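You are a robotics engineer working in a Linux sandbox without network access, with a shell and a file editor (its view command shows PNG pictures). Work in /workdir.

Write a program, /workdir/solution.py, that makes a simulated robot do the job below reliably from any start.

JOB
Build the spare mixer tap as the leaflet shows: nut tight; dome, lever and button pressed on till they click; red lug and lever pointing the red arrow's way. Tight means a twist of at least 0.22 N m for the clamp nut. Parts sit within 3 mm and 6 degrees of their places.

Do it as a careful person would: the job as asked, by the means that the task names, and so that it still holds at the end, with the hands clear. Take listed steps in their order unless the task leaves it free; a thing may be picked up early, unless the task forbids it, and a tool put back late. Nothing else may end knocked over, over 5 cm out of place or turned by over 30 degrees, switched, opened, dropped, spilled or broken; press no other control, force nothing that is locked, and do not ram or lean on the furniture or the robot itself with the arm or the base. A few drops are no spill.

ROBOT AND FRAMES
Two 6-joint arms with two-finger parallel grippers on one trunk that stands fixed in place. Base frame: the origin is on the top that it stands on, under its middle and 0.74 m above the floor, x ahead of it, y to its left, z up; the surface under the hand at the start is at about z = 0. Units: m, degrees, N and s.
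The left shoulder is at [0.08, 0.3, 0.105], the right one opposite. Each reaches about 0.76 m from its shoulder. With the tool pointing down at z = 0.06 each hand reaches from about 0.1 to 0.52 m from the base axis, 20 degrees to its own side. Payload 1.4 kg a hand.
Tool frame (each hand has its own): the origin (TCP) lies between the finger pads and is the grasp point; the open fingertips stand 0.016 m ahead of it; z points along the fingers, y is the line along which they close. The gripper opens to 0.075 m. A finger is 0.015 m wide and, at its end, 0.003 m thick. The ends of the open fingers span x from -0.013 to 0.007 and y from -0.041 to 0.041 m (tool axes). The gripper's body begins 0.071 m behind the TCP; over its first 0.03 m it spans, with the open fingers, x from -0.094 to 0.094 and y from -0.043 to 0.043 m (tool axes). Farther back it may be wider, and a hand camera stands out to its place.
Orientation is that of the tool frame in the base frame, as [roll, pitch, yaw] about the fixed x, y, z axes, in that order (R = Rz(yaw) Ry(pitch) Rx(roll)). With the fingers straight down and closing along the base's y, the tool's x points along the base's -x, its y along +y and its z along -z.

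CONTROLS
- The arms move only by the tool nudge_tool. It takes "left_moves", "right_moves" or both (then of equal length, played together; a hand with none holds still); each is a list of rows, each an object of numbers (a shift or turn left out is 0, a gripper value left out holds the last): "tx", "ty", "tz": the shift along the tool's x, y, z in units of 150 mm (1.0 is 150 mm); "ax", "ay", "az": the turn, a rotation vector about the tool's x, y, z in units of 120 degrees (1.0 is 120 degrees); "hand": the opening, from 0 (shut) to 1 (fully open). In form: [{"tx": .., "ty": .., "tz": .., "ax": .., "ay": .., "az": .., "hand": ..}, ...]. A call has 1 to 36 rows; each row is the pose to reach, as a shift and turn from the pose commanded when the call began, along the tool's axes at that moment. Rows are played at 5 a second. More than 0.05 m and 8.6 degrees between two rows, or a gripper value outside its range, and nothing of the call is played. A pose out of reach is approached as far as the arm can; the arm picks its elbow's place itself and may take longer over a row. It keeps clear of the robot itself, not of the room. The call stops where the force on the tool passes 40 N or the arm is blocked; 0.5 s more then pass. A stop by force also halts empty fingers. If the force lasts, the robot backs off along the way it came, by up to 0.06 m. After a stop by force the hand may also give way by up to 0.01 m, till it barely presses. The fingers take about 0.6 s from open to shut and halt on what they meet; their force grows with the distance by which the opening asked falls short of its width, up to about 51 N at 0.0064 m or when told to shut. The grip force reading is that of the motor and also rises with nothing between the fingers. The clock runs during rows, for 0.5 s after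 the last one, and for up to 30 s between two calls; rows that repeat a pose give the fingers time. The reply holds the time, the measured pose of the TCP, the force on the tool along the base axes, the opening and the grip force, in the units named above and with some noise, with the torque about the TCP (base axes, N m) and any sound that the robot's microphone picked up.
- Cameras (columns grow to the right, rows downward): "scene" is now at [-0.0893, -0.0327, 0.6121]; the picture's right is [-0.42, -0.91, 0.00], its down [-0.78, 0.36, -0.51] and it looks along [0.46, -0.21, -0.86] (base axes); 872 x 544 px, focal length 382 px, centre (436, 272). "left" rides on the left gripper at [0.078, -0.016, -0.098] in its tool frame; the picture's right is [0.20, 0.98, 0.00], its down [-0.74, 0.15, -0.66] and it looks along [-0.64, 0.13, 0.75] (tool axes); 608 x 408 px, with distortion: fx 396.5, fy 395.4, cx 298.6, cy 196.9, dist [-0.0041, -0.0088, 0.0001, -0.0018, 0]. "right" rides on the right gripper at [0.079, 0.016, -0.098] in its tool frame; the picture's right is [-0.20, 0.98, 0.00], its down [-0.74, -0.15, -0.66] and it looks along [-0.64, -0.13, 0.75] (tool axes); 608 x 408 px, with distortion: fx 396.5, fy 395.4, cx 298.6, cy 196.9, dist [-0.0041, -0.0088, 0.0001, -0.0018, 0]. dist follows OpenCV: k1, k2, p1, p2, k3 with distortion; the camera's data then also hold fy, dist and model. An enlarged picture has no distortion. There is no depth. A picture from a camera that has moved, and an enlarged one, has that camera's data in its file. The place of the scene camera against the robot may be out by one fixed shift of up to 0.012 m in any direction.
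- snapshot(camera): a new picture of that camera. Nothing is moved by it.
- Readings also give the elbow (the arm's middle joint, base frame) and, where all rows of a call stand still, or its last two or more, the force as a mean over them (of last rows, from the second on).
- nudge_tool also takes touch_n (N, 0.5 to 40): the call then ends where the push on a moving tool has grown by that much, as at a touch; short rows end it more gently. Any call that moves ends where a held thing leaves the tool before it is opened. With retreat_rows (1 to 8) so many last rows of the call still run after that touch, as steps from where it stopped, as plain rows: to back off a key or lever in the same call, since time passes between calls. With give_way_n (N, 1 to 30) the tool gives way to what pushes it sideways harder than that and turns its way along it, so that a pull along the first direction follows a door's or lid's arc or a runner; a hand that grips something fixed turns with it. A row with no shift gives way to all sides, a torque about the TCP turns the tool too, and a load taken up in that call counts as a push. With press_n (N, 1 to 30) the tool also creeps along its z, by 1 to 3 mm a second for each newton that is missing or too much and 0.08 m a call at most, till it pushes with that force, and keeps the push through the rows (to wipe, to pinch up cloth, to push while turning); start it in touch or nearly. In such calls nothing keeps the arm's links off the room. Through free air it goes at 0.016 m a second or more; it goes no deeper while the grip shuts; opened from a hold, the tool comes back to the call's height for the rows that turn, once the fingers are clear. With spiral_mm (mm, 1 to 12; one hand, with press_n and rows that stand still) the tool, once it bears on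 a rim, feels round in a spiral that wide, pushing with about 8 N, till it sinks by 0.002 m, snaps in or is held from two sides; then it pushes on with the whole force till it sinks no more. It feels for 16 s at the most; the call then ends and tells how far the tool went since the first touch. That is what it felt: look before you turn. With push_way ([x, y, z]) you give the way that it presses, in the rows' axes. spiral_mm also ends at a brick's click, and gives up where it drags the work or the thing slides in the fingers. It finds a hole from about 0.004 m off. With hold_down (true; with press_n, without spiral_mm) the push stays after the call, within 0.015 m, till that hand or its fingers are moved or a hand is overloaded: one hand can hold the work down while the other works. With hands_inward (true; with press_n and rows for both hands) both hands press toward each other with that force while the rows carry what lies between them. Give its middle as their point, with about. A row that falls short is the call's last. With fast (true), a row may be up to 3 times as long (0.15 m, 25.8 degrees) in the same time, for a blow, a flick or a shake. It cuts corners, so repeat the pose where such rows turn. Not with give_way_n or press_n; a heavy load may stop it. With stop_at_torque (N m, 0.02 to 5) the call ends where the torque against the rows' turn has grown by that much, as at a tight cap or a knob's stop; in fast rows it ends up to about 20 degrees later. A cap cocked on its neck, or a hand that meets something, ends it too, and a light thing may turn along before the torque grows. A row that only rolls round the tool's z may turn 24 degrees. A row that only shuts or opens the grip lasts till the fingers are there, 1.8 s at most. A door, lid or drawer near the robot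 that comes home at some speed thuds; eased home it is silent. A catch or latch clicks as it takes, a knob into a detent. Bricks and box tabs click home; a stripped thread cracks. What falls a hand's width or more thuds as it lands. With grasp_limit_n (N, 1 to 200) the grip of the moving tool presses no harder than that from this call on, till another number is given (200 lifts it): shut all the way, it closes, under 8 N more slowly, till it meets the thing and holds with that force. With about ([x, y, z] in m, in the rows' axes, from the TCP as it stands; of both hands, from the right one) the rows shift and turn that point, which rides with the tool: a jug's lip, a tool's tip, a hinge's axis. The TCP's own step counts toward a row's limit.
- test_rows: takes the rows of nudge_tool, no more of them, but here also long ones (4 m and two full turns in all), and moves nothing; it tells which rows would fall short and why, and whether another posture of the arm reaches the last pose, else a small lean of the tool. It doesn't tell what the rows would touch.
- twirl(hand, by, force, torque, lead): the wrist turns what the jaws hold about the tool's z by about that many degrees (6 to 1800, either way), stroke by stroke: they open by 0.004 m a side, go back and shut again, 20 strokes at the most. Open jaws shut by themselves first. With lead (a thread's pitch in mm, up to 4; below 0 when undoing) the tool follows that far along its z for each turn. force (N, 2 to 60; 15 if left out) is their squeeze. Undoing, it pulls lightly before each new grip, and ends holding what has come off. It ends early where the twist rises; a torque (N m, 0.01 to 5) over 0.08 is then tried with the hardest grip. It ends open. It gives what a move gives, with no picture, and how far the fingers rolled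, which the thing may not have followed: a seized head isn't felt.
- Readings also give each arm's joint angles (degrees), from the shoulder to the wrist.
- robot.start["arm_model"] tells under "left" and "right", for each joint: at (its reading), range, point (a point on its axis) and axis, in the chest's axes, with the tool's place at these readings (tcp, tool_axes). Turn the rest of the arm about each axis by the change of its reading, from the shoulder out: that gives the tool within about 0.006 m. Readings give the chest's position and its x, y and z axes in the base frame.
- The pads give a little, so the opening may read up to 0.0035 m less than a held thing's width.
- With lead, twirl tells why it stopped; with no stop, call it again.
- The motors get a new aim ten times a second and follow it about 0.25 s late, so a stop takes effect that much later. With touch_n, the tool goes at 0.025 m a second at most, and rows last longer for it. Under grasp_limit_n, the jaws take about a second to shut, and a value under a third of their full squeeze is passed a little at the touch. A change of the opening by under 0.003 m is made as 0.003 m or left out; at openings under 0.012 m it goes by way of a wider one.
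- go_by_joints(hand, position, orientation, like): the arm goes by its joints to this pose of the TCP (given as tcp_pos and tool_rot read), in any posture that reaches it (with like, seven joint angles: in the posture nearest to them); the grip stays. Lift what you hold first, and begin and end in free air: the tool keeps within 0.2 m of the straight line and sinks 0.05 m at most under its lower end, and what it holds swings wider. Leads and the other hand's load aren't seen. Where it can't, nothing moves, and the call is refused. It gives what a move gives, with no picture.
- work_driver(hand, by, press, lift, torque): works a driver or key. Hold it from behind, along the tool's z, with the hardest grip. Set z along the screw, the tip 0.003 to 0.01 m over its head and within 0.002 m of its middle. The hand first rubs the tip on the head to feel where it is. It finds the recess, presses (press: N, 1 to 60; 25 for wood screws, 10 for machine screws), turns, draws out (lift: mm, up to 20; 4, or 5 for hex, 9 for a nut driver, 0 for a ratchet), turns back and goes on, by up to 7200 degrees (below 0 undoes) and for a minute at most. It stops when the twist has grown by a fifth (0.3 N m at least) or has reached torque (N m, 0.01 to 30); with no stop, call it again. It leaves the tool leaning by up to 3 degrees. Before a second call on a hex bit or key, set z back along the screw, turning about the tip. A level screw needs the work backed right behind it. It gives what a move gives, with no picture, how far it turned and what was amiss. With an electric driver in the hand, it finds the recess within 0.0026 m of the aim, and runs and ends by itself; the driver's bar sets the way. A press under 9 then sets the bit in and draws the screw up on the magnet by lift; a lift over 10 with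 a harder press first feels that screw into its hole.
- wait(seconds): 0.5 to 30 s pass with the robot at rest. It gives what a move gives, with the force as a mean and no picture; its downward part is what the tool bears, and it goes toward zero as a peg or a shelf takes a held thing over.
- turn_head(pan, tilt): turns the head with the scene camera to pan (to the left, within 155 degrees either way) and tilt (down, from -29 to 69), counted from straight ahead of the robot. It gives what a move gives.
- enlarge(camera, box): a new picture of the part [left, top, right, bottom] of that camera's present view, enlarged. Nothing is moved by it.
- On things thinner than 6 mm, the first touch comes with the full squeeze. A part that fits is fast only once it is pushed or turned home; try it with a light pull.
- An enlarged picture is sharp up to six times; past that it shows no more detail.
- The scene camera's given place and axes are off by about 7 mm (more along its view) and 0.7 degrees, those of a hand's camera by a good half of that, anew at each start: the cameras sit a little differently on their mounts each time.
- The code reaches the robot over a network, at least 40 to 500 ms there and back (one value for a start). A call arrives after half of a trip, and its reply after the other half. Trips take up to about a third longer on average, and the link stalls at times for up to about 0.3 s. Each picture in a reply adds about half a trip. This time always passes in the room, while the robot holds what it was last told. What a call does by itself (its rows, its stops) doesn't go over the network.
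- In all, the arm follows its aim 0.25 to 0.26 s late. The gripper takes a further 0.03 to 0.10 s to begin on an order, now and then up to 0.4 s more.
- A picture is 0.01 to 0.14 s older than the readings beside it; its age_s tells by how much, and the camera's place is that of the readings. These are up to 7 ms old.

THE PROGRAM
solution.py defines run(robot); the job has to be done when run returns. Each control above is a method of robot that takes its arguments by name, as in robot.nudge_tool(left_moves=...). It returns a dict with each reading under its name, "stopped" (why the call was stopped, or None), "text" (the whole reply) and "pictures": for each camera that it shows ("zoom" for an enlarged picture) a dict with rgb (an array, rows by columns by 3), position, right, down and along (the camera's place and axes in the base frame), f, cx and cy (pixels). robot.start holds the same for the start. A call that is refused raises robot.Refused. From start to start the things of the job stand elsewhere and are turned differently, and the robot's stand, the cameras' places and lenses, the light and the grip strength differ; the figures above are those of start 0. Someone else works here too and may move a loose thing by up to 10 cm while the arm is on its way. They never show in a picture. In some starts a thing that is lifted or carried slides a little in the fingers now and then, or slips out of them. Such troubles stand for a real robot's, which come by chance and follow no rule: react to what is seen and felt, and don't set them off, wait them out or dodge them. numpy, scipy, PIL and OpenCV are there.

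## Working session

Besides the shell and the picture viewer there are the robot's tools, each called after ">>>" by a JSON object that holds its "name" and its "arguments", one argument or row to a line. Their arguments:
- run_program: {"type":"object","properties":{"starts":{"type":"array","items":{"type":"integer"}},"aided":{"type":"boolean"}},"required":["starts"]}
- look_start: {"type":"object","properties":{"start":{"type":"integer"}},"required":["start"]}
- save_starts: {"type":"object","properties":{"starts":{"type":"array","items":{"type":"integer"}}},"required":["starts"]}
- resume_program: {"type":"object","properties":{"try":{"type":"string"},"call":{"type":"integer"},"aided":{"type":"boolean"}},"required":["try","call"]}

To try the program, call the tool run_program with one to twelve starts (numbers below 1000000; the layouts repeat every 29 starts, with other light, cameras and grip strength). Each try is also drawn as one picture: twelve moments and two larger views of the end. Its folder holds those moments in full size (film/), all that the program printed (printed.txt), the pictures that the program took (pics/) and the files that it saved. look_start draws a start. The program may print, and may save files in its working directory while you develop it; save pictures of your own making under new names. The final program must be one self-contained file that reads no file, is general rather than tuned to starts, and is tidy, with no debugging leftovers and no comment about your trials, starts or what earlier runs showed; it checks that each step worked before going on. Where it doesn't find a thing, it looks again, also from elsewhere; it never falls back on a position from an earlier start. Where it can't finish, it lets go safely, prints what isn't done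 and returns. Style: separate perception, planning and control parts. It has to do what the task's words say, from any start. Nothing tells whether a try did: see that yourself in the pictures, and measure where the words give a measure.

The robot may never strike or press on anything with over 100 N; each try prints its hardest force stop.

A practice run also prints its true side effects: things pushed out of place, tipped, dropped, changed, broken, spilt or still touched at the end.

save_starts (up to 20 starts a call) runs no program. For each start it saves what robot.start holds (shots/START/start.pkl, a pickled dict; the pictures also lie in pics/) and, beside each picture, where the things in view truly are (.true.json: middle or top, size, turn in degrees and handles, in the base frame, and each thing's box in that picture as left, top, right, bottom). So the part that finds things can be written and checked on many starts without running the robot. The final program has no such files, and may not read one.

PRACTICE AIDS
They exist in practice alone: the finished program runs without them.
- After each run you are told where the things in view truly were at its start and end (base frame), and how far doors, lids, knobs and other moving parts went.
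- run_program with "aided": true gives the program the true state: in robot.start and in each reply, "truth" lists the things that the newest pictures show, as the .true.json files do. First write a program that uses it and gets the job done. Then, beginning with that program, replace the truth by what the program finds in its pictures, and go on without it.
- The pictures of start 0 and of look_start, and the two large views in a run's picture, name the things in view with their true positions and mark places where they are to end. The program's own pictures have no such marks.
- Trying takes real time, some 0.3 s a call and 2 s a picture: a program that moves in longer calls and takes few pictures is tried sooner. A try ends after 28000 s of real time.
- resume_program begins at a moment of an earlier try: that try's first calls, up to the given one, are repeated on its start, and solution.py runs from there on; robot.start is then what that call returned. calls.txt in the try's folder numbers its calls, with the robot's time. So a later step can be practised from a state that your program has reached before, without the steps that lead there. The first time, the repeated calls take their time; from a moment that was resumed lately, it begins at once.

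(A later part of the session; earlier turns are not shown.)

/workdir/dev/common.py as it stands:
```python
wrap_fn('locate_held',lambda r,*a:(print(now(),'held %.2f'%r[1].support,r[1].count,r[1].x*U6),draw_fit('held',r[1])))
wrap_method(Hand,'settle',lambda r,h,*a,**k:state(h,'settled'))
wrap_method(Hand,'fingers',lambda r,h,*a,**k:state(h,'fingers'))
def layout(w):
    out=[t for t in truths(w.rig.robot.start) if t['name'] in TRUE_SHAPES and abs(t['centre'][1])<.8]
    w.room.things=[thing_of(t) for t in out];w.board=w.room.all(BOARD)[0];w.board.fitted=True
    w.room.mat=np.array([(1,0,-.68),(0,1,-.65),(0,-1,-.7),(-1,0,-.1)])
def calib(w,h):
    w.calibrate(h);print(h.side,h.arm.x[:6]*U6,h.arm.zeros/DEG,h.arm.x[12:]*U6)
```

```bash
cd /workdir; ls -la src dev; wc -l src/* dev/*.py; cat build.py
```

```text
dev:
total 144
drwxr-xr-x 2 agent agent  4096 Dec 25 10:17 .
drwxr-xr-x 8 agent agent  4096 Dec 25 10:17 ..
-rw-r--r-- 1 agent agent  1036 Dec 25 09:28 board1.py
-rw-r--r-- 1 agent agent  1127 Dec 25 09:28 board2.py
-rw-r--r-- 1 agent agent  1780 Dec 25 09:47 brdz.py
-rw-r--r-- 1 agent agent  1296 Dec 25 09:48 brdz2.py
-rw-r--r-- 1 agent agent  1425 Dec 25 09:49 brdz3.py
-rw-r--r-- 1 agent agent  1310 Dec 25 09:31 cal.txt
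-rw-r--r-- 1 agent agent  2185 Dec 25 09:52 cal2.pkl
-rw-r--r-- 1 agent agent   625 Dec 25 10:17 common.py
-rw-r--r-- 1 agent agent  2308 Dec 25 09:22 ctl0.py
-rw-r--r-- 1 agent agent  2042 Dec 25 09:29 errm.py
-rw-r--r-- 1 agent agent  1859 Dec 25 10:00 exp1.py
-rw-r--r-- 1 agent agent   847 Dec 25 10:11 exp2.py
-rw-r--r-- 1 agent agent  2265 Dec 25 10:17 exp3.py
-rw-r--r-- 1 agent agent  1617 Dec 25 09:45 fing.py
-rw-r--r-- 1 agent agent  1274 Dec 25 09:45 fing2.py
-rw-r--r-- 1 agent agent  2021 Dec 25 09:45 fing3.py
-rw-r--r-- 1 agent agent  5775 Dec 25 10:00 hooks.py
-rw-r--r-- 1 agent agent   867 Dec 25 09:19 k0.py
-rw-r--r-- 1 agent agent  2510 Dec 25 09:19 kin.py
-rw-r--r-- 1 agent agent  8036 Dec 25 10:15 lib.py
-rw-r--r-- 1 agent agent   755 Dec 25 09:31 mkcal.py
-rw-r--r-- 1 agent agent   708 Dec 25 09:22 mont.py
-rw-r--r-- 1 agent agent  1541 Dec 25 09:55 plan1.py
-rw-r--r-- 1 agent agent 13454 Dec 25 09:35 pre.py
-rw-r--r-- 1 agent agent   643 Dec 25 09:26 q.py
-rw-r--r-- 1 agent agent  1959 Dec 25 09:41 shp1.py
-rw-r--r-- 1 agent agent  2710 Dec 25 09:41 shp2.py
-rw-r--r-- 1 agent agent  2259 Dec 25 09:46 shp3.py
-rw-r--r-- 1 agent agent   711 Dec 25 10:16 v.py

src:
total 96
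drwxr-xr-x 2 agent agent  4096 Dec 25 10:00 .
drwxr-xr-x 8 agent agent  4096 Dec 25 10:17 ..
-rw-r--r-- 1 agent agent  6788 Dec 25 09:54 a_geometry.py
-rw-r--r-- 1 agent agent  8630 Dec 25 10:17 b_shapes.py
-rw-r--r-- 1 agent agent  9937 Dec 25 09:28 c_vision.py
-rw-r--r-- 1 agent agent  8339 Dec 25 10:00 d_kinematics.py
-rw-r--r-- 1 agent agent  3327 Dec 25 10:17 e_locating.py
-rw-r--r-- 1 agent agent 20244 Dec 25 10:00 f_planning.py
-rw-r--r-- 1 agent agent  7404 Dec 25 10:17 g_control.py
-rw-r--r-- 1 agent agent  9294 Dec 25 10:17 h_skills.py
   191 src/a_geometry.py
   166 src/b_shapes.py
   185 src/c_vision.py
   160 src/d_kinematics.py
    77 src/e_locating.py
   391 src/f_planning.py
   151 src/g_control.py
   176 src/h_skills.py
    18 dev/board1.py
    25 dev/board2.py
    31 dev/brdz.py
    19 dev/brdz2.py
    24 dev/brdz3.py
     9 dev/common.py
    42 dev/ctl0.py
    35 dev/errm.py
    34 dev/exp1.py
    19 dev/exp2.py
    42 dev/exp3.py
    34 dev/fing.py
    26 dev/fing2.py
    38 dev/fing3.py
    95 dev/hooks.py
    20 dev/k0.py
    56 dev/kin.py
   134 dev/lib.py
    17 dev/mkcal.py
    14 dev/mont.py
    29 dev/plan1.py
   298 dev/pre.py
    13 dev/q.py
    31 dev/shp1.py
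    40 dev/shp2.py
    34 dev/shp3.py
    10 dev/v.py
  2684 total
#!/usr/bin/env python
"""build.py [exp file] [state.pkl]  -> solution.py"""
import sys,glob,base64,zlib
s=''.join(open(f).read() for f in sorted(glob.glob('/workdir/src/[a-y]_*.py')))
if len(sys.argv)>1:
    st=repr(base64.b64encode(zlib.compress(open(sys.argv[2],'rb').read()))) if len(sys.argv)>2 else 'None'
    s+=open('/workdir/dev/hooks.py').read()+open('/workdir/dev/common.py').read()+'STATE='+st+'\n'+open(sys.argv[1]).read()
compile(s,'solution.py','exec');open('/workdir/solution.py','w').write(s);print(len(s.split('\n')),'lines')
```

```bash
cd /workdir; cat src/a_geometry.py src/b_shapes.py
```

```text
import math

import cv2
import numpy as np
from scipy.optimize import least_squares
from scipy.sparse.csgraph import dijkstra
from scipy.spatial import ConvexHull
from scipy.spatial.transform import Rotation

# ======================================================================================
# GEOMETRY: poses are 4x4 matrices, lengths are metres, angles are radians
# ======================================================================================

MM = 0.001
DEG = math.pi / 180
UP = np.array([0.0, 0.0, 1.0])


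def pose(position=(0, 0, 0), rotation=None):
    T = np.eye(4)
    T[:3, 3] = position
    if rotation is not None:
        T[:3, :3] = rotation
    return T


def shift(x=0.0, y=0.0, z=0.0):
    return pose((x, y, z))


def turn_x(a):
    c, s = math.cos(a), math.sin(a)
    return np.array([[1, 0, 0, 0], [0, c, -s, 0], [0, s, c, 0], [0, 0, 0, 1.0]])


def turn_y(a):
    c, s = math.cos(a), math.sin(a)
    return np.array([[c, 0, s, 0], [0, 1, 0, 0], [-s, 0, c, 0], [0, 0, 0, 1.0]])


def turn_z(a):
    c, s = math.cos(a), math.sin(a)
    return np.array([[c, -s, 0, 0], [s, c, 0, 0], [0, 0, 1, 0], [0, 0, 0, 1.0]])


def twist(x):
    """Pose from six numbers: a shift and a rotation vector."""
    return pose(x[:3], cv2.Rodrigues(np.array(x[3:6], float))[0])


def untwist(T):
    return np.r_[T[:3, 3], Rotation.from_matrix(T[:3, :3]).as_rotvec()]


def inv(T):
    return pose(-T[:3, :3].T @ T[:3, 3], T[:3, :3].T)


def apply(T, points):
    return np.asarray(points) @ T[:3, :3].T + T[:3, 3]


def moved(T, x):
    """T shifted and turned about its own origin, along the axes of its parent frame."""
    D = twist(x)
    return pose(T[:3, 3] + D[:3, 3], D[:3, :3] @ T[:3, :3])


def offset(A, B):
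    """The six numbers with which moved() takes A to B."""
    return np.r_[B[:3, 3] - A[:3, 3], Rotation.from_matrix(B[:3, :3] @ A[:3, :3].T).as_rotvec()]


def raised(T, height):
    return shift(z=height) @ T


def unit(v):
    return v / (np.linalg.norm(v, axis=-1, keepdims=True) + 1e-12)


def norm(v):
    return float(np.linalg.norm(v))


def wrap(a):
    return (a + math.pi) % (2 * math.pi) - math.pi


def yaw_of(T):
    return math.atan2(T[1, 0] - T[0, 1], T[0, 0] + T[1, 1])


def tilt_of(T):
    return math.acos(min(1.0, max(-1.0, T[2, 2])))


class Mesh:
    """Closed or open triangle surface that knows which of its edges show in a picture."""

    def __init__(self, vertices, faces, lines=(), crease=50 * DEG):
        self.vertices, self.faces = np.array(vertices, float), np.array(faces, int).reshape(-1, 3)
        a, b, c = self.vertices[self.faces].transpose(1, 0, 2)
        self.normals = unit(np.cross(b - a, c - a))
        owners = {}
        for k, face in enumerate(self.faces.tolist()):
            for i in range(3):
                owners.setdefault(tuple(sorted((face[i], face[i - 1]))), []).append(k)
        self.edges = np.array(list(owners), int).reshape(-1, 2)
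        self.sides = np.array([(o[0], o[-1]) for o in owners.values()], int).reshape(-1, 2)
        bend = (self.normals[self.sides[:, 0]] * self.normals[self.sides[:, 1]]).sum(1)
        drawn = {tuple(sorted(line)) for line in lines}
        self.sharp = (bend < math.cos(crease)) | np.array([e in drawn for e in owners])

    def __add__(self, other):
        both = object.__new__(Mesh)
        count = len(self.vertices)
        both.vertices = np.vstack([self.vertices, other.vertices])
        both.faces = np.vstack([self.faces, other.faces + count])
        both.normals = np.vstack([self.normals, other.normals])
        both.edges = np.vstack([self.edges, other.edges + count])
        both.sides = np.vstack([self.sides, other.sides + len(self.faces)])
        both.sharp = np.r_[self.sharp, other.sharp]
        return both

    def at(self, T):
        placed = object.__new__(Mesh)
        placed.__dict__.update(self.__dict__, vertices=apply(T, self.vertices), normals=self.normals @ T[:3, :3].T)
        return placed

    def facing(self, eye):
        return ((eye - self.vertices[self.faces[:, 0]]) * self.normals).sum(1) > 0

    def outline(self, eye):
        """Vertex pairs of the creases and contours that face the eye."""
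        front = self.facing(eye)[self.sides]
        return self.edges[(front[:, 0] != front[:, 1]) | (self.sharp & front.any(1))]

    def hides(self, eye, points, gap=0.8 * MM):
        """Which of the points lie behind this surface, seen from the eye."""
        a, b, c = (self.vertices[self.faces[self.facing(eye)]] - eye).transpose(1, 0, 2)
        rays = points - eye
        volume = (a * np.cross(b, c)).sum(1)
        u, v, w = (rays.astype(np.float32) @ (np.cross(p, q) / volume[:, None]).T.astype(np.float32)
                   for p, q in ((b, c), (c, a), (a, b)))
        beyond = 1 + gap / np.linalg.norm(rays, axis=1, keepdims=True)
        return ((u > 1e-5) & (v > 1e-5) & (w > 1e-5) & (u + v + w > beyond)).any(1)


def loft(loops, drawn=(), caps=True, crease=50 * DEG):
    """Skin over loops of equal length, each anticlockwise seen from the next; drawn loops always show."""
    count = len(loops[0])
    faces = []
    for base in range(0, count * (len(loops) - 1), count):
        for i in range(count):
            j = (i + 1) % count
            faces += [(base + i, base + j, base + count + j), (base + i, base + count + j, base + count + i)]
    if caps:
        last = count * (len(loops) - 1)
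        for i in range(1, count - 1):
            faces += [(0, i + 1, i), (last, last + i, last + i + 1)]
    lines = [(k * count + i, k * count + (i + 1) % count) for k in drawn for i in range(count)]
    return Mesh(np.vstack(loops), faces, lines, crease)


def lathe(profile, drawn=(), caps=True, sides=40, crease=50 * DEG):
    """Turned body from (radius, height) pairs in millimetres, outside upward and inside downward."""
    a = np.arange(sides) * 2 * math.pi / sides
    grow = MM * (1 + (math.pi / sides) ** 2 / 3)
    return loft([np.c_[r * grow * np.cos(a), r * grow * np.sin(a), np.full(sides, z * MM)] for r, z in profile],
                drawn, caps, crease)


def prism(outline, low, high):
    """Upright prism over a convex anticlockwise outline, in millimetres."""
    return loft([np.c_[outline, np.full(len(outline), z)] * MM for z in (low, high)])


def box(x0, x1, y0, y1, z0, z1):
    return prism([(x0, y0), (x1, y0), (x1, y1), (x0, y1)], z0, z1)


def hull(points, crease=25 * DEG):
    """Convex body round points in millimetres."""
    points = np.array(points, float) * MM
    body = ConvexHull(points)
    faces = body.simplices.copy()
    a, b, c = points[faces].transpose(1, 0, 2)
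    flipped = (np.cross(b - a, c - a) * body.equations[:, :3]).sum(1) < 0
    faces[flipped] = faces[flipped, ::-1]
    return Mesh(points, faces, crease=crease)


# ======================================================================================
# SHAPES of the parts, the fixtures and the fingers, in millimetres
# A part's frame has its origin under its axis and x toward its lug, handle or nozzle.
# ======================================================================================

def block(x0, x1, y0, y1, z0, z1, rounding=0.0):
    """Solid for collision tests: (pose, half sizes, radius of the upright corners)."""
    low, high = np.array([x0, y0, z0]) * MM, np.array([x1, y1, z1]) * MM
    return pose((low + high) / 2), (high - low) / 2, rounding * MM


def disc(radius, z0, z1, x=0.0, y=0.0):
    return block(x - radius, x + radius, y - radius, y + radius, z0, z1, radius)


def rod(a, b, radius):
    """Round solid between two (x, z) points."""
    (x0, z0), (x1, z1) = a, b
    T = shift((x0 + x1) / 2 * MM, 0, (z0 + z1) / 2 * MM) @ turn_y(math.atan2(x1 - x0, z1 - z0))
    return T, np.array([radius, radius, math.hypot(x1 - x0, z1 - z0) / 2 + 1]) * MM, radius * MM


def placed(solids, T):
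    return [(T @ where, half, rounding) for where, half, rounding in solids]


def stadium(half_width, half_length):
    a = np.linspace(0, math.pi, 17)
    end = np.c_[half_width * np.cos(a), half_length - half_width + half_width * np.sin(a)]
    return np.vstack([end, -end])


def slab(levels):
    """Plate with round ends, from (half width, half length, height) levels."""
    return loft([np.c_[stadium(w, n), np.full(34, z)] * MM for w, n, z in levels], crease=60 * DEG)


def hole(radius, top, y=0.0):
    """Rim of a hole in a flat face."""
    return lathe([(radius + 0.3, top + 0.05), (radius, top + 0.05)], drawn=(1,), caps=False).at(shift(y=y * MM))


def pipe(path, sides=16):
    """Bent pipe along (x, z, radius) stations."""
    path = np.array(path, float)
    runs = unit(np.diff(path[:, :2], axis=0))
    tangents = unit(np.vstack([runs[:1], runs[1:] + runs[:-1], runs[-1:]]))
    a = np.arange(sides) * 2 * math.pi / sides
    return loft([np.c_[x - tz * r * np.sin(a), r * np.cos(a), z + tx * r * np.sin(a)] * MM
                 for (x, z, r), (tx, tz) in zip(path, tangents)], crease=70 * DEG)


class Shape:
    """What a thing looks like (mesh) and what it is in the way of (solids)."""

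    def __init__(self, name, mesh, solids, weight=0.0, balance=(0, 0, 0)):
        self.name, self.mesh, self.solids = name, mesh, solids
        self.weight, self.balance = weight, np.array(balance) * MM
        self.top = float(mesh.vertices[:, 2].max())
        self.middle = (mesh.vertices.min(0) + mesh.vertices.max(0)) / 2
        self.radius = float(np.linalg.norm(mesh.vertices - self.middle, axis=1).max())
        self.skin = np.vstack([skin_of(solid) for solid in solids])


def skin_of(solid):
    """Points spread over the rims of a solid."""
    T, half, rounding = solid
    a = np.arange(8) * math.pi / 4 + math.pi / 8
    way = np.c_[np.cos(a), np.sin(a)]
    corners = np.sign(way) * (half[:2] - rounding) + way * rounding
    rim = np.vstack([np.linspace(p, q, max(1, int(norm(p - q) / 0.025)), endpoint=False)
                     for p, q in zip(corners, np.roll(corners, 1, axis=0))])
    heights = np.linspace(-half[2], half[2], 2 + int(half[2] / 0.02))
    return apply(T, np.vstack([np.c_[rim, np.full(len(rim), z)] for z in heights]))


DECK = 40.9
POST_TOP = 127.0
PIN_Y = 95.75
SPOUT_PATH = [(21, 17.8, 11.0), (62, 52.0, 11.9), (100, 85.5, 13.0), (120, 99.8, 13.9), (140, 109.0, 15.3),
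              (157, 112.5, 16.2), (169, 109.0, 16.3), (176, 100.0, 16.4), (178, 92.0, 16.5)]


def board_mesh():
    mesh = box(-80, 80, -150, 150, 4.3, DECK) + lathe(
        [(18.75, DECK), (18.75, 68.2), (18.75, 70.7), (18.75, 97.3), (18.75, 99.7), (18.75, 112.3), (17.8, 113.3),
         (17.8, 124.2), (16.5, POST_TOP), (14.9, POST_TOP), (14.3, 126.2), (14.3, 102)],
        drawn=(1, 2, 3, 4, 10), crease=80 * DEG)
    for side in (-1, 1):
        mesh += box(13.8, 17.6, *sorted((side * 3.6, side * 6.0)), 113.1, 127.2)
        mesh += lathe([(2.77, DECK), (2.77, DECK + 6.7), (1.2, DECK + 10.7)], sides=12).at(shift(y=side * PIN_Y * MM))
    arrow = np.array([(53.5, -11, DECK + 0.1), (73.5, 0, DECK + 0.1), (53.5, 11, DECK + 0.1)]) * MM
    return mesh + Mesh(arrow, [(0, 1, 2)], [(0, 1), (1, 2), (0, 2)])


def lever_mesh():
    hub = lathe([(18, 0), (18, 17), (16, 21.3), (3.1, 22.4), (3.1, 28), (2.5, 28.8)], drawn=(2,), crease=70 * DEG)
    stations = [(16, 7.1, 13.5, 19.5), (61, 7.1, 26.5, 32.5), (68.4, 4.4, 29.3, 33.8)]
    return hub + loft([np.array([(x, -y, a), (x, y, a), (x, y, b), (x, -y, b)]) * MM for x, y, a, b in stations])


def leaflet_mesh():
    return loft([np.array([(-96.5, y, 0), (37, y, 265), (96.5, y, 0)]) * MM for y in (-210, 210)], crease=20 * DEG)


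BOARD = Shape("board", board_mesh(),
              [block(-80, 80, -150, 150, 0, DECK), disc(18.75, DECK, POST_TOP),
               disc(3, DECK, DECK + 11, y=PIN_Y), disc(3, DECK, DECK + 11, y=-PIN_Y)])
LEAFLET = Shape("leaflet", leaflet_mesh(),
                placed([block(0, 40, -212, 212, -5, 299)], shift(x=-98 * MM) @ turn_y(26.8 * DEG))
                + [block(-20, 98, -212, 212, 0, 150)])
STAND = Shape("spout stand", box(-36, 194, -36, 36, 0, 14) + lathe([(17.5, 14), (17.5, 57)]),
              [block(-36, 194, -36, 36, 0, 14), disc(17.5, 14, 57)])
REST = Shape("plate rest", box(-85, 85, 58, 70, 0, 14) + box(-85, 85, -70, -58, 0, 14),
             [block(-85, 85, 58, 70, 0, 14), block(-85, 85, -70, -58, 0, 14), block(-7, 7, -60, 60, 0, 10)])
GASKET = Shape("gasket",
               slab([(28, 127, 0), (28, 127, 4)]) + hole(19.4, 4) + hole(3.5, 4, y=PIN_Y) + hole(3.5, 4, y=-PIN_Y),
               [block(-28, 28, -127, 127, 0, 4, 28)])
PLATE = Shape("deck plate", slab([(27.5, 126, 0), (27.5, 126, 7.5), (26.6, 125.1, 10), (24.5, 123, 11)]) + hole(19.4, 11),
              [block(-27.5, 27.5, -126, 126, 0, 11, 27.5)], weight=1.5)
RING = Shape("bearing ring",
             lathe([(19, 7.2), (19, 0.9), (19.8, 0), (23.5, 0), (24, 0.6), (24, 7.5), (23.5, 8), (19.8, 8), (19, 7.2)],
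                   drawn=(0, 5, 6, 7), caps=False, crease=60 * DEG),
             [disc(24, 0, 8)])
SPOUT = Shape("spout",
              lathe([(19.3, 40.6), (19.3, 0), (24.6, 0), (24.6, 40.4), (23.2, 41.4), (20, 41.4), (19.3, 40.6)],
                    drawn=(0, 3), caps=False, crease=80 * DEG) + pipe(SPOUT_PATH),
              [disc(24.6, 0, 41.4)] + [rod(a[:2], b[:2], b[2]) for a, b in zip(*[
                  [SPOUT_PATH[k] for k in stations] for stations in ((0, 2, 4, 6), (2, 4, 6, 8))])],
              weight=3.0, balance=(100, 0, 75))
CARTRIDGE = Shape("cartridge",
                  lathe([(14, 0), (14, 25.6), (13.2, 26.4), (9.1, 26.4), (9.1, 31), (8.3, 31.8)],
                        drawn=(1,), crease=80 * DEG)
                  + box(-3.5, 3.5, -5.1, 5.1, 31.8, 51.5) + box(13, 17.3, -2.9, 2.9, 9, 21),
                  [disc(14, 0, 26.4), disc(9.1, 26.4, 31.8), block(-3.5, 3.5, -5.1, 5.1, 31.8, 51.5),
                   block(13, 17.3, -2.9, 2.9, 9, 21)])
NUT = Shape("clamp nut", lathe([(21.4, 0), (21.4, 16.6), (20.3, 17.7), (9.6, 17.7), (9.6, 13.7)],
                               drawn=(2, 3, 4), crease=80 * DEG), [disc(21.5, 0, 18)])
DOME = Shape("dome", lathe([(25, 0), (25, 16), (24.2, 21.5), (21.2, 24.2), (17, 25.7), (9.7, 25.7), (9.7, 20.9)],
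                           crease=80 * DEG), [disc(25, 0, 26)])
LEVER = Shape("lever", lever_mesh(), [disc(18, 0, 22), disc(3.1, 22, 28.8), rod((16, 16.5), (68, 31), 7)])
BUTTON = Shape("button", lathe([(8.5, 0), (8.5, 8.2), (5, 9.9), (0.3, 10.5)], drawn=(1,), crease=80 * DEG),
               [disc(8.5, 0, 10.5)])

# Sections of a finger: z, back edge x, inner face y at the back and at the front, outer face y at the front.
FINGER_SECTIONS = [(-62.8, -95.4, 4.7, 3.8, 21.4), (-50, -93.2, 3.5, 3.1, 21.5), (-40, -57.1, 2.5, 2.5, 17.5),
                   (-28, -43.3, 1.2, 1.7, 12.6), (-16, -30.7, 0, 1, 7.55), (-6, -24, 0, 1, 5.07),
                   (4, -17.1, 0, 1, 3.56), (16.4, -5.1, 0, 0.7, 1.3)]
FINGER_FRONT = 6.5
FINGERTIP = np.array([1.0, 0.0, 16.3]) * MM
FULL_OPENING = 75 * MM


def finger_mesh(side):
    loops = [np.array([(back, y_back, z), (FINGER_FRONT, y_front, z), (FINGER_FRONT, outer, z),
                       (back, min(outer, y_back + 10), z)]) for z, back, y_back, y_front, outer in FINGER_SECTIONS]
    return loft([(loop * (1, side, 1))[::side] * MM for loop in loops])


FINGERS = {side: finger_mesh(side) for side in (1, -1)}


def fingers_at(opening):
    return FINGERS[1].at(shift(y=opening / 2)) + FINGERS[-1].at(shift(y=-opening / 2))
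```

```bash
cd /workdir; cat src/c_vision.py src/d_kinematics.py
```

```text
# ======================================================================================
# PERCEPTION: pictures, and fitting the outline of a known shape to their edges
# ======================================================================================

class View:
    """A picture with its lens; T is the camera's pose in the base frame as far as it is known."""

    def __init__(self, picture):
        self.rgb = np.ascontiguousarray(picture["rgb"][:, :, :3]).astype(np.uint8)
        self.height, self.width = self.rgb.shape[:2]
        self.focal = np.array([picture["f"], picture.get("fy", picture["f"])], float)
        self.centre = np.array([picture["cx"], picture["cy"]], float) - 0.5
        self.dist = np.array(picture.get("dist", np.zeros(5)), float)
        u, _, vt = np.linalg.svd(np.array([picture["right"], picture["down"], picture["along"]], float).T)
        self.T = self.told = pose(picture["position"], u @ vt)
        self._slopes = None

    def pixels(self, points):
        """Pixels of points given in the camera's frame."""
        xy = points[..., :2] / np.maximum(points[..., 2:], 1e-3)
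        if self.dist.any():
            k1, k2, p1, p2, k3 = self.dist
            x, y = xy[..., 0], xy[..., 1]
            r2 = np.minimum(x * x + y * y, 1.5)
            gain = 1 + r2 * (k1 + r2 * (k2 + r2 * k3))
            xy = np.stack([x * gain + 2 * p1 * x * y + p2 * (r2 + 2 * x * x),
                           y * gain + 2 * p2 * x * y + p1 * (r2 + 2 * y * y)], -1)
        return xy * self.focal + self.centre

    def project(self, points):
        return self.pixels(apply(inv(self.T), points))

    def inside(self, uv, border=3):
        return ((uv >= border) & (uv <= (self.width - 1 - border, self.height - 1 - border))).all(-1)

    def on_plane(self, uv, height):
        """Base-frame points at that height which show at these pixels."""
        xy = (np.asarray(uv, float) - self.centre) / self.focal
        rays = np.concatenate([xy, np.ones_like(xy[..., :1])], -1) @ self.T[:3, :3].T
        return self.T[:3, 3] + rays * (height - self.T[2, 3]) / np.minimum(rays[..., 2:], -1e-3)

    def slopes(self):
        """Colour gradients along x and y, and the size of the grain in them."""
        if self._slopes is None:
            smooth = cv2.GaussianBlur(np.sqrt(self.rgb.astype(np.float32) + 12) * 20, (0, 0), 0.9)
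            gx, gy = (cv2.Scharr(smooth, -1, dx, 1 - dx, scale=1 / 32) for dx in (1, 0))
            grain = max(0.25, float(np.median(np.linalg.norm(gx[::5, ::5], axis=2))))
            self._slopes = gx, gy, grain
        return self._slopes

    def edges_across(self, uv, normals, reach):
        """For each point the offsets and strengths (0 to 1) of the edges along its normal."""
        gx, gy, grain = self.slopes()
        steps = np.arange(-reach - 1, reach + 2, dtype=np.float32)
        where = (uv[:, None] + normals[:, None] * steps[:, None]).astype(np.float32)
        sx, sy = (cv2.remap(g, where, None, cv2.INTER_LINEAR) for g in (gx, gy))
        nx, ny = normals[:, 0, None, None], normals[:, 1, None, None]
        across = np.linalg.norm(sx * nx + sy * ny, axis=2)
        along = np.linalg.norm(sx * ny - sy * nx, axis=2)[:, 1:-1]
        before, here, after = across[:, :-2], across[:, 1:-1], across[:, 2:]
        peak = (here >= before) & (here > after)
        offsets = steps[1:-1] + np.where(peak, 0.5 * (before - after) / np.minimum(before - 2 * here + after, -1e-6), 0)
        clear = np.maximum(here - 1.5 * along - grain, 0)
        return offsets, peak * clear / (clear + 4 * grain)


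class Trace:
    """Points on the visible outline of a mesh at pose T (camera frame), evenly spaced in the picture."""

    def __init__(self, view, mesh, T, blockers=(), count=260):
        eye = inv(T)[:3, 3]
        pairs = mesh.outline(eye)
        ends = apply(T, mesh.vertices[pairs])
        ahead = (ends[:, :, 2] > 0.02).any(1)
        pairs, ends = pairs[ahead], ends[ahead]
        depth = np.maximum(ends[:, :, 2].mean(1), 0.05)
        span = np.linalg.norm(np.cross(ends[:, 1] - ends[:, 0], unit(ends.mean(1))), axis=1) / depth * view.focal[0]
        total = np.r_[0, np.cumsum(span)]
        spacing = min(max(total[-1] / (1.6 * count), 1.5), 9.0)
        marks = np.arange(spacing / 2, total[-1], spacing)
        k = np.searchsorted(total, marks) - 1
        self.pairs, self.share = pairs[k], ((marks - total[k]) / span[k])[:, None]
        points = apply(T, self.points(mesh))
        keep = view.inside(view.pixels(points)) & (points[:, 2] > 0.02)
        for other, where in ((mesh, T), *blockers):
            back = inv(where)
            if keep.any():
                keep[keep] = ~other.hides(back[:3, 3], apply(back, points[keep]))
        self.pairs, self.share, points = self.pairs[keep], self.share[keep], points[keep]
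        self.uv = view.pixels(points)
        run = unit(mesh.vertices[self.pairs[:, 1]] - mesh.vertices[self.pairs[:, 0]]) @ T[:3, :3].T
        tangents = unit(view.pixels(points + 1e-4 * run) - self.uv)
        self.normals = np.c_[-tangents[:, 1], tangents[:, 0]]
        self.spacing = spacing

    def points(self, mesh):
        return mesh.vertices[self.pairs[:, 0]] * (1 - self.share) + mesh.vertices[self.pairs[:, 1]] * self.share


class Fit:
    """Adjusts parameters until the outlines of meshes lie on the edges in pictures.

    scene(x) gives (view, mesh, pose in the camera's frame) for each thing to be matched; spread is how far
    each parameter is expected to lie from zero; blockers are (mesh, pose) that only hide things.
    """

    def __init__(self, scene, spread, blockers=(), start=None):
        self.scene, self.spread, self.blockers = scene, np.array(spread, float), list(blockers)
        self.x = np.zeros(len(spread)) if start is None else np.array(start, float)
        self.information = np.diag(self.spread ** -2)
        self.support, self.supports, self.count = 0.0, [], 0

    def _linearise(self):
        things = self.scene(self.x)
        traces = [Trace(view, mesh, T, [(m, W) for v, m, W in things if v is view and m is not mesh] + self.blockers)
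                  for view, mesh, T in things]
        columns = []
        for step in np.eye(len(self.x)) * 1e-5:
            columns.append(np.vstack([view.pixels(apply(T, trace.points(mesh))) - trace.uv
                                      for (view, mesh, T), trace in zip(self.scene(self.x + step), traces)]) / 1e-5)
        return things, traces, np.stack(columns, -1)

    def slide(self, reach):
        """Finds the shift in the (one) picture that best lays the outlines on its edges, and takes it up."""
        things, traces, motion = self._linearise()
        if len(motion) < 12:
            return self
        gx, gy, grain = things[0][0].slopes()
        scale = max(1, int(reach / 22))
        size = np.sqrt((gx ** 2 + gy ** 2).sum(2))
        weight = 1 / (size + 5 * grain) ** 2
        field = np.dstack([((gx ** 2 - gy ** 2).sum(2)) * weight, 2 * (gx * gy).sum(2) * weight])
        field = cv2.GaussianBlur(field, (0, 0), 0.8 + 0.7 * scale)[::scale, ::scale]
        r = int(reach / scale) + 1
        field = np.pad(field, ((r, r + 1), (r, r + 1), (0, 0)))
        uv = np.round(np.vstack([t.uv for t in traces]) / scale).astype(int)
        nx, ny = np.vstack([t.normals for t in traces]).T
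        score = np.zeros((2 * r + 1, 2 * r + 1), np.float32)
        for (u, v), way in zip(uv, np.c_[nx * nx - ny * ny, 2 * nx * ny].astype(np.float32)):
            score += field[v:v + 2 * r + 1, u:u + 2 * r + 1] @ way
        rows, cols = np.mgrid[-r:r + 1, -r:r + 1]
        best = np.unravel_index(np.argmax(score * (1 - 0.15 * (rows ** 2 + cols ** 2) / r ** 2)), score.shape)
        J = motion.reshape(-1, len(self.x))
        wanted = np.tile([cols[best] * scale, rows[best] * scale], len(uv))
        self.x += np.linalg.solve(J.T @ J / len(J) + np.diag(self.spread ** -2), J.T @ wanted / len(J))
        return self

    def settle(self, reach=6.0, finest=0.7):
        """Draws the outlines onto the nearest edges, first loosely and then tightly."""
        prior = np.diag(self.spread ** -2)
        width = reach / 2
        while True:
            things, traces, motion = self._linearise()
            if len(motion) < 12:
                self.support, self.supports, self.count = 0.0, [0.0] * len(things), 0
                return self
            J = np.einsum("nk,nkp->np", np.vstack([t.normals for t in traces]), motion)
            found = [view.edges_across(t.uv, t.normals, int(3 * width + 2)) for (view, _, _), t in zip(things, traces)
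                     if len(t.uv)]
            offsets, strength = (np.vstack(f) for f in zip(*found))
            step = np.zeros(len(self.x))
            for sigma in np.maximum(width * np.array([1, 1, 0.85, 0.7, 0.6, 0.5]), finest):
                miss = offsets - (J @ step)[:, None]
                odds = strength * np.exp(-0.5 * (miss / sigma) ** 2)
                trust = odds / (odds.sum(1, keepdims=True) + 0.12)
                weight = trust.sum(1) / (sigma ** 2 * 12)
                self.information = J.T @ (J * weight[:, None]) + prior
                pull = J.T @ ((trust * miss).sum(1) / (sigma ** 2 * 12)) - prior @ (self.x + step)
                step += np.linalg.solve(self.information, pull)
            self.x += step
            if width <= 1.5 * finest:
                break
            width *= 0.55
        miss = np.abs(offsets - (J @ step)[:, None])
        hit = ((miss < 1.8 * finest) & (strength > 0.2)).any(1)
        parts = np.split(hit, np.cumsum([len(t.uv) for t in traces])[:-1])
        self.support, self.count = float(hit.mean()), int(hit.sum())
        self.supports = [float(p.mean()) if len(p) else 0.0 for p in parts]
        self.traces, self.hits = traces, parts
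        return self

    def doubt(self):
        return np.sqrt(np.diag(np.linalg.inv(self.information)))


# ======================================================================================
# KINEMATICS of one arm in the frame of its own base; all functions take stacks of inputs
# ======================================================================================

ARM_BASES = {"left": shift(0.06, 0.3, 0.105), "right": shift(0.06, -0.3, 0.105)}
SHOULDER, UPPER_ARM, FOREARM, WRIST = 0.02, 0.264, (0.245, 0.06), 0.074
TOOL_OFFSET = np.array([0.044, 0.0, 0.1663])
TOOL_AXES = np.array([[0, 0, 1.0], [0, 1, 0], [-1, 0, 0]])
JOINT_LOW = np.array([-140, -80, -68, -88, -88, -118]) * DEG
JOINT_HIGH = np.array([140, 110, 66, 88, 88, 118]) * DEG
JOINT_STIFFNESS = np.array([80, 80, 80, 10, 10, 10.0])


def turns(axis, angles):
    """Stack of rotation matrices about the x (0), y (1) or z (2) axis."""
    R = np.zeros(np.shape(angles) + (3, 3))
    i, j = (axis + 1) % 3, (axis + 2) % 3
    R[..., axis, axis] = 1
    R[..., i, i] = R[..., j, j] = np.cos(angles)
    R[..., j, i] = np.sin(angles)
    R[..., i, j] = -R[..., j, i]
    return R


def forward(q):
    """Tool pose, the points of shoulder, elbow, forearm end and wrist, and the axis of the fifth joint."""
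    swing, upper, fore, pitch = q[..., 0], q[..., 1], q[..., 1:3].sum(-1), q[..., 1:4].sum(-1)
    out = np.cumsum([SHOULDER + 0 * upper, UPPER_ARM * np.sin(upper),
                     FOREARM[0] * np.cos(fore) + FOREARM[1] * np.sin(fore), WRIST * np.cos(pitch)], axis=0)
    high = np.cumsum([0 * upper, UPPER_ARM * np.cos(upper),
                      FOREARM[1] * np.cos(fore) - FOREARM[0] * np.sin(fore), -WRIST * np.sin(pitch)], axis=0)
    points = np.moveaxis(np.stack([out * np.cos(swing), out * np.sin(swing), high], -1), 0, -2)
    link = turns(2, swing) @ turns(1, pitch)
    T = np.zeros(q.shape[:-1] + (4, 4))
    T[..., :3, :3] = link @ turns(2, q[..., 4]) @ turns(0, q[..., 5]) @ TOOL_AXES
    T[..., :3, 3] = points[..., 3, :] + T[..., :3, :3] @ TOOL_OFFSET
    T[..., 3, 3] = 1
    return T, points, link[..., 2]


def inverse(T, stretch=False):
    """Joint angles for tool poses; where they are out of reach, not-a-number or else the arm stretched."""
    R = T[..., :3, :3]
    wrist = T[..., :3, 3] - R @ TOOL_OFFSET
    swing = np.arctan2(wrist[..., 1], wrist[..., 0])
    M = turns(2, -swing) @ R @ TOOL_AXES.T
    pitch = np.arctan2(-M[..., 2, 0], M[..., 0, 0])
    out = np.hypot(wrist[..., 0], wrist[..., 1]) - SHOULDER - WRIST * np.cos(pitch)
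    high = wrist[..., 2] + WRIST * np.sin(pitch)
    fore = math.hypot(*FOREARM)
    cosine = (out ** 2 + high ** 2 - UPPER_ARM ** 2 - fore ** 2) / (2 * UPPER_ARM * fore)
    bend = np.arccos(np.where(np.abs(cosine) <= 1, cosine, 1.0 if stretch else np.nan))
    upper = np.arctan2(out, high) - np.arctan2(fore * np.sin(bend), UPPER_ARM + fore * np.cos(bend))
    elbow = bend - math.pi / 2 + math.atan2(FOREARM[1], FOREARM[0])
    return np.stack([swing, upper, elbow, pitch - upper - elbow, np.arcsin(np.clip(M[..., 1, 0], -1, 1)),
                     np.arctan2(-M[..., 1, 2], M[..., 1, 1])], -1)


def joint_margin(q):
    """Least distance of any joint from its end."""
    return np.nan_to_num(np.minimum(q - JOINT_LOW, JOINT_HIGH - q).min(-1), nan=-9.0)


def jacobian(q, point):
    """Shift of a point that rides on the tool, and turn of the tool, for each joint (6 x 6)."""
    T, points, fifth = forward(q)
    level = np.array([-math.sin(q[0]), math.cos(q[0]), 0])
    axes = np.array([UP, level, level, level, fifth, T[:3, 2]])
    origins = np.vstack([np.zeros(3), points, points[3]])
    return np.vstack([np.cross(axes, point - origins).T, axes.T])


def tool_axes(heading, lean):
    """Tool pose with the fingers down, leaning forward toward the heading."""
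    return turn_z(heading) @ turn_y(-lean) @ np.diag([-1.0, 1, -1, 1])


def hand_balls():
    """Balls (x, y, z, radius in metres) that cover the hand, and which finger (-1, 0, 1) moves each."""
    finger = [(5, 1.3, 15, 1.4), (-4, 1.3, 15, 1.4), (5, 1.6, 9, 1.7), (-9, 1.6, 9, 1.7), (4.5, 2.2, 2, 2.3),
              (-16, 2.2, 2, 2.3), (3.5, 3, -7, 3.1), (-22, 3, -7, 3.1), (2.5, 4.2, -17, 4.3), (-14, 4.2, -17, 4.3),
              (-29, 4.2, -17, 4.3), (0.5, 7.2, -29, 6), (-20, 7, -29, 6), (-39, 7, -29, 6), (-1, 10.5, -42, 8),
              (-28, 10, -42, 8), (-54, 9, -45, 7), (-72, 9, -50, 7), (-3, 13, -59, 10), (-30, 13, -59, 10),
              (-60, 13, -59, 10), (-89, 10, -55, 8)]
    body = [(x, y, -78, 12) for x in (-2, -23, -44, -65, -86) for y in (-34, 0, 34)]
    body += [(-44, 0, -105, 32), (-84, 0, -98, 20), (-44, 0, -140, 32), (5, 0, -121, 10), (30, 0, -119, 13),
             (55, 0, -117, 16), (87, 14, -111, 23), (87, -14, -111, 23)]
    balls = np.array(finger + [(x, -y, z, r) for x, y, z, r in finger] + body) * MM
    return balls, np.repeat([1, -1, 0], [len(finger), len(finger), len(body)])


HAND_BALLS, BALL_FINGER = hand_balls()
# Balls on the links: shares of shoulder, elbow, forearm end and wrist, offset along the fifth joint, radius.
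LINK_BALLS = np.array([(0.75, 0.25, 0, 0, 0, 0.045), (0.5, 0.5, 0, 0, 0, 0.045), (0.25, 0.75, 0, 0, 0, 0.045),
                       (0, 1, 0, 0, 0, 0.06), (0, 0.75, 0.25, 0, 0, 0.065), (0, 0.5, 0.5, 0, 0, 0.055),
                       (0, 0.25, 0.75, 0, 0, 0.045), (0, 0, 1, 0, 0, 0.045), (0, 0, 0, 1, 0, 0.04),
                       (0, 0, 0, 1, 0.06, 0.042)])
SIGHTING_WEIGHTS = 1 / np.array([0.5 * MM] * 3 + [0.0018] * 3)


class ArmModel:
    """One arm as it truly stands: its base, joint zeros and camera mount differ from what it reports."""

    SPREAD = np.r_[0.015, 0.008, 0.004, 0.012, 0.015, 0.012,
                   1e-4, 0.008, 0.008, 0.05, 0.05, 0.05,
                   0.0005, 0.0005, 0.0005, 0.004, 0.004, 0.004]

    def __init__(self, side, mount):
        self.side, self.seen_mount, self.sightings = side, mount, []
        self.adopt(np.zeros(len(self.SPREAD)))

    def adopt(self, x):
        self.x = x
        self.base, self.zeros, self.mount = moved(ARM_BASES[self.side], x[:6]), x[6:12], moved(self.seen_mount, x[12:])

    def tool(self, q):
        """True tool poses at these joint readings."""
        return self.base @ forward(q + self.zeros)[0]

    def joints(self, T):
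        """Joint readings at which the tool truly has these poses."""
        return inverse(inv(self.base) @ T) - self.zeros

    def margin(self, q):
        return np.minimum(joint_margin(q), joint_margin(q + self.zeros))

    def balls(self, q, opening):
        """Centres and radii of the balls that cover hand and links."""
        T, points, fifth = forward(q + self.zeros)
        local = HAND_BALLS[:, :3] + np.multiply.outer(np.multiply.outer(opening, BALL_FINGER), (0, 0.5, 0))
        hand = local @ np.swapaxes(T[..., :3, :3], -1, -2) + T[..., None, :3, 3]
        links = LINK_BALLS[:, :4] @ points + LINK_BALLS[:, 4:5] * fifth[..., None, :]
        return apply(self.base, np.concatenate([hand, links], -2)), np.r_[HAND_BALLS[:, 3], LINK_BALLS[:, 5]]

    def sensitivity(self, q, point):
        """How much each unknown shows, in standard errors, in a view of a point from each set of joints."""
        x, cameras = self.x, []
        for step in np.vstack([0 * x, np.diag(self.SPREAD) * 0.01]):
            self.adopt(x + step)
            cameras.append(self.tool(q) @ self.mount)
        self.adopt(x)
        D = np.array(cameras[1:]) @ np.linalg.inv(cameras[0])
        effect = np.concatenate([D[..., :3, :3] @ point + D[..., :3, 3] - point, D[..., (2, 0, 1), (1, 2, 0)]], -1)
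        return (effect * SIGHTING_WEIGHTS * 100).transpose(1, 2, 0)

    def learn(self, q, seen, truth, weights):
        """Takes in that a thing with the pose truth showed at the pose seen (camera frame), and refits."""
        self.sightings.append((q, seen, truth, weights))
        qs, seens, truths, weights = (np.array(column) for column in zip(*self.sightings))

        def misses(x):
            self.adopt(x)
            T = self.tool(qs) @ self.mount @ seens
            turn = Rotation.from_matrix(T[:, :3, :3] @ truths[:, :3, :3].transpose(0, 2, 1)).as_rotvec()
            miss = (np.c_[T[:, :3, 3] - truths[:, :3, 3], turn] * weights).ravel()
            return np.r_[miss / (1 + (miss / 2.5) ** 2) ** 0.25, x / self.SPREAD]

        self.adopt(least_squares(misses, self.x, x_scale=self.SPREAD, max_nfev=15).x)
```

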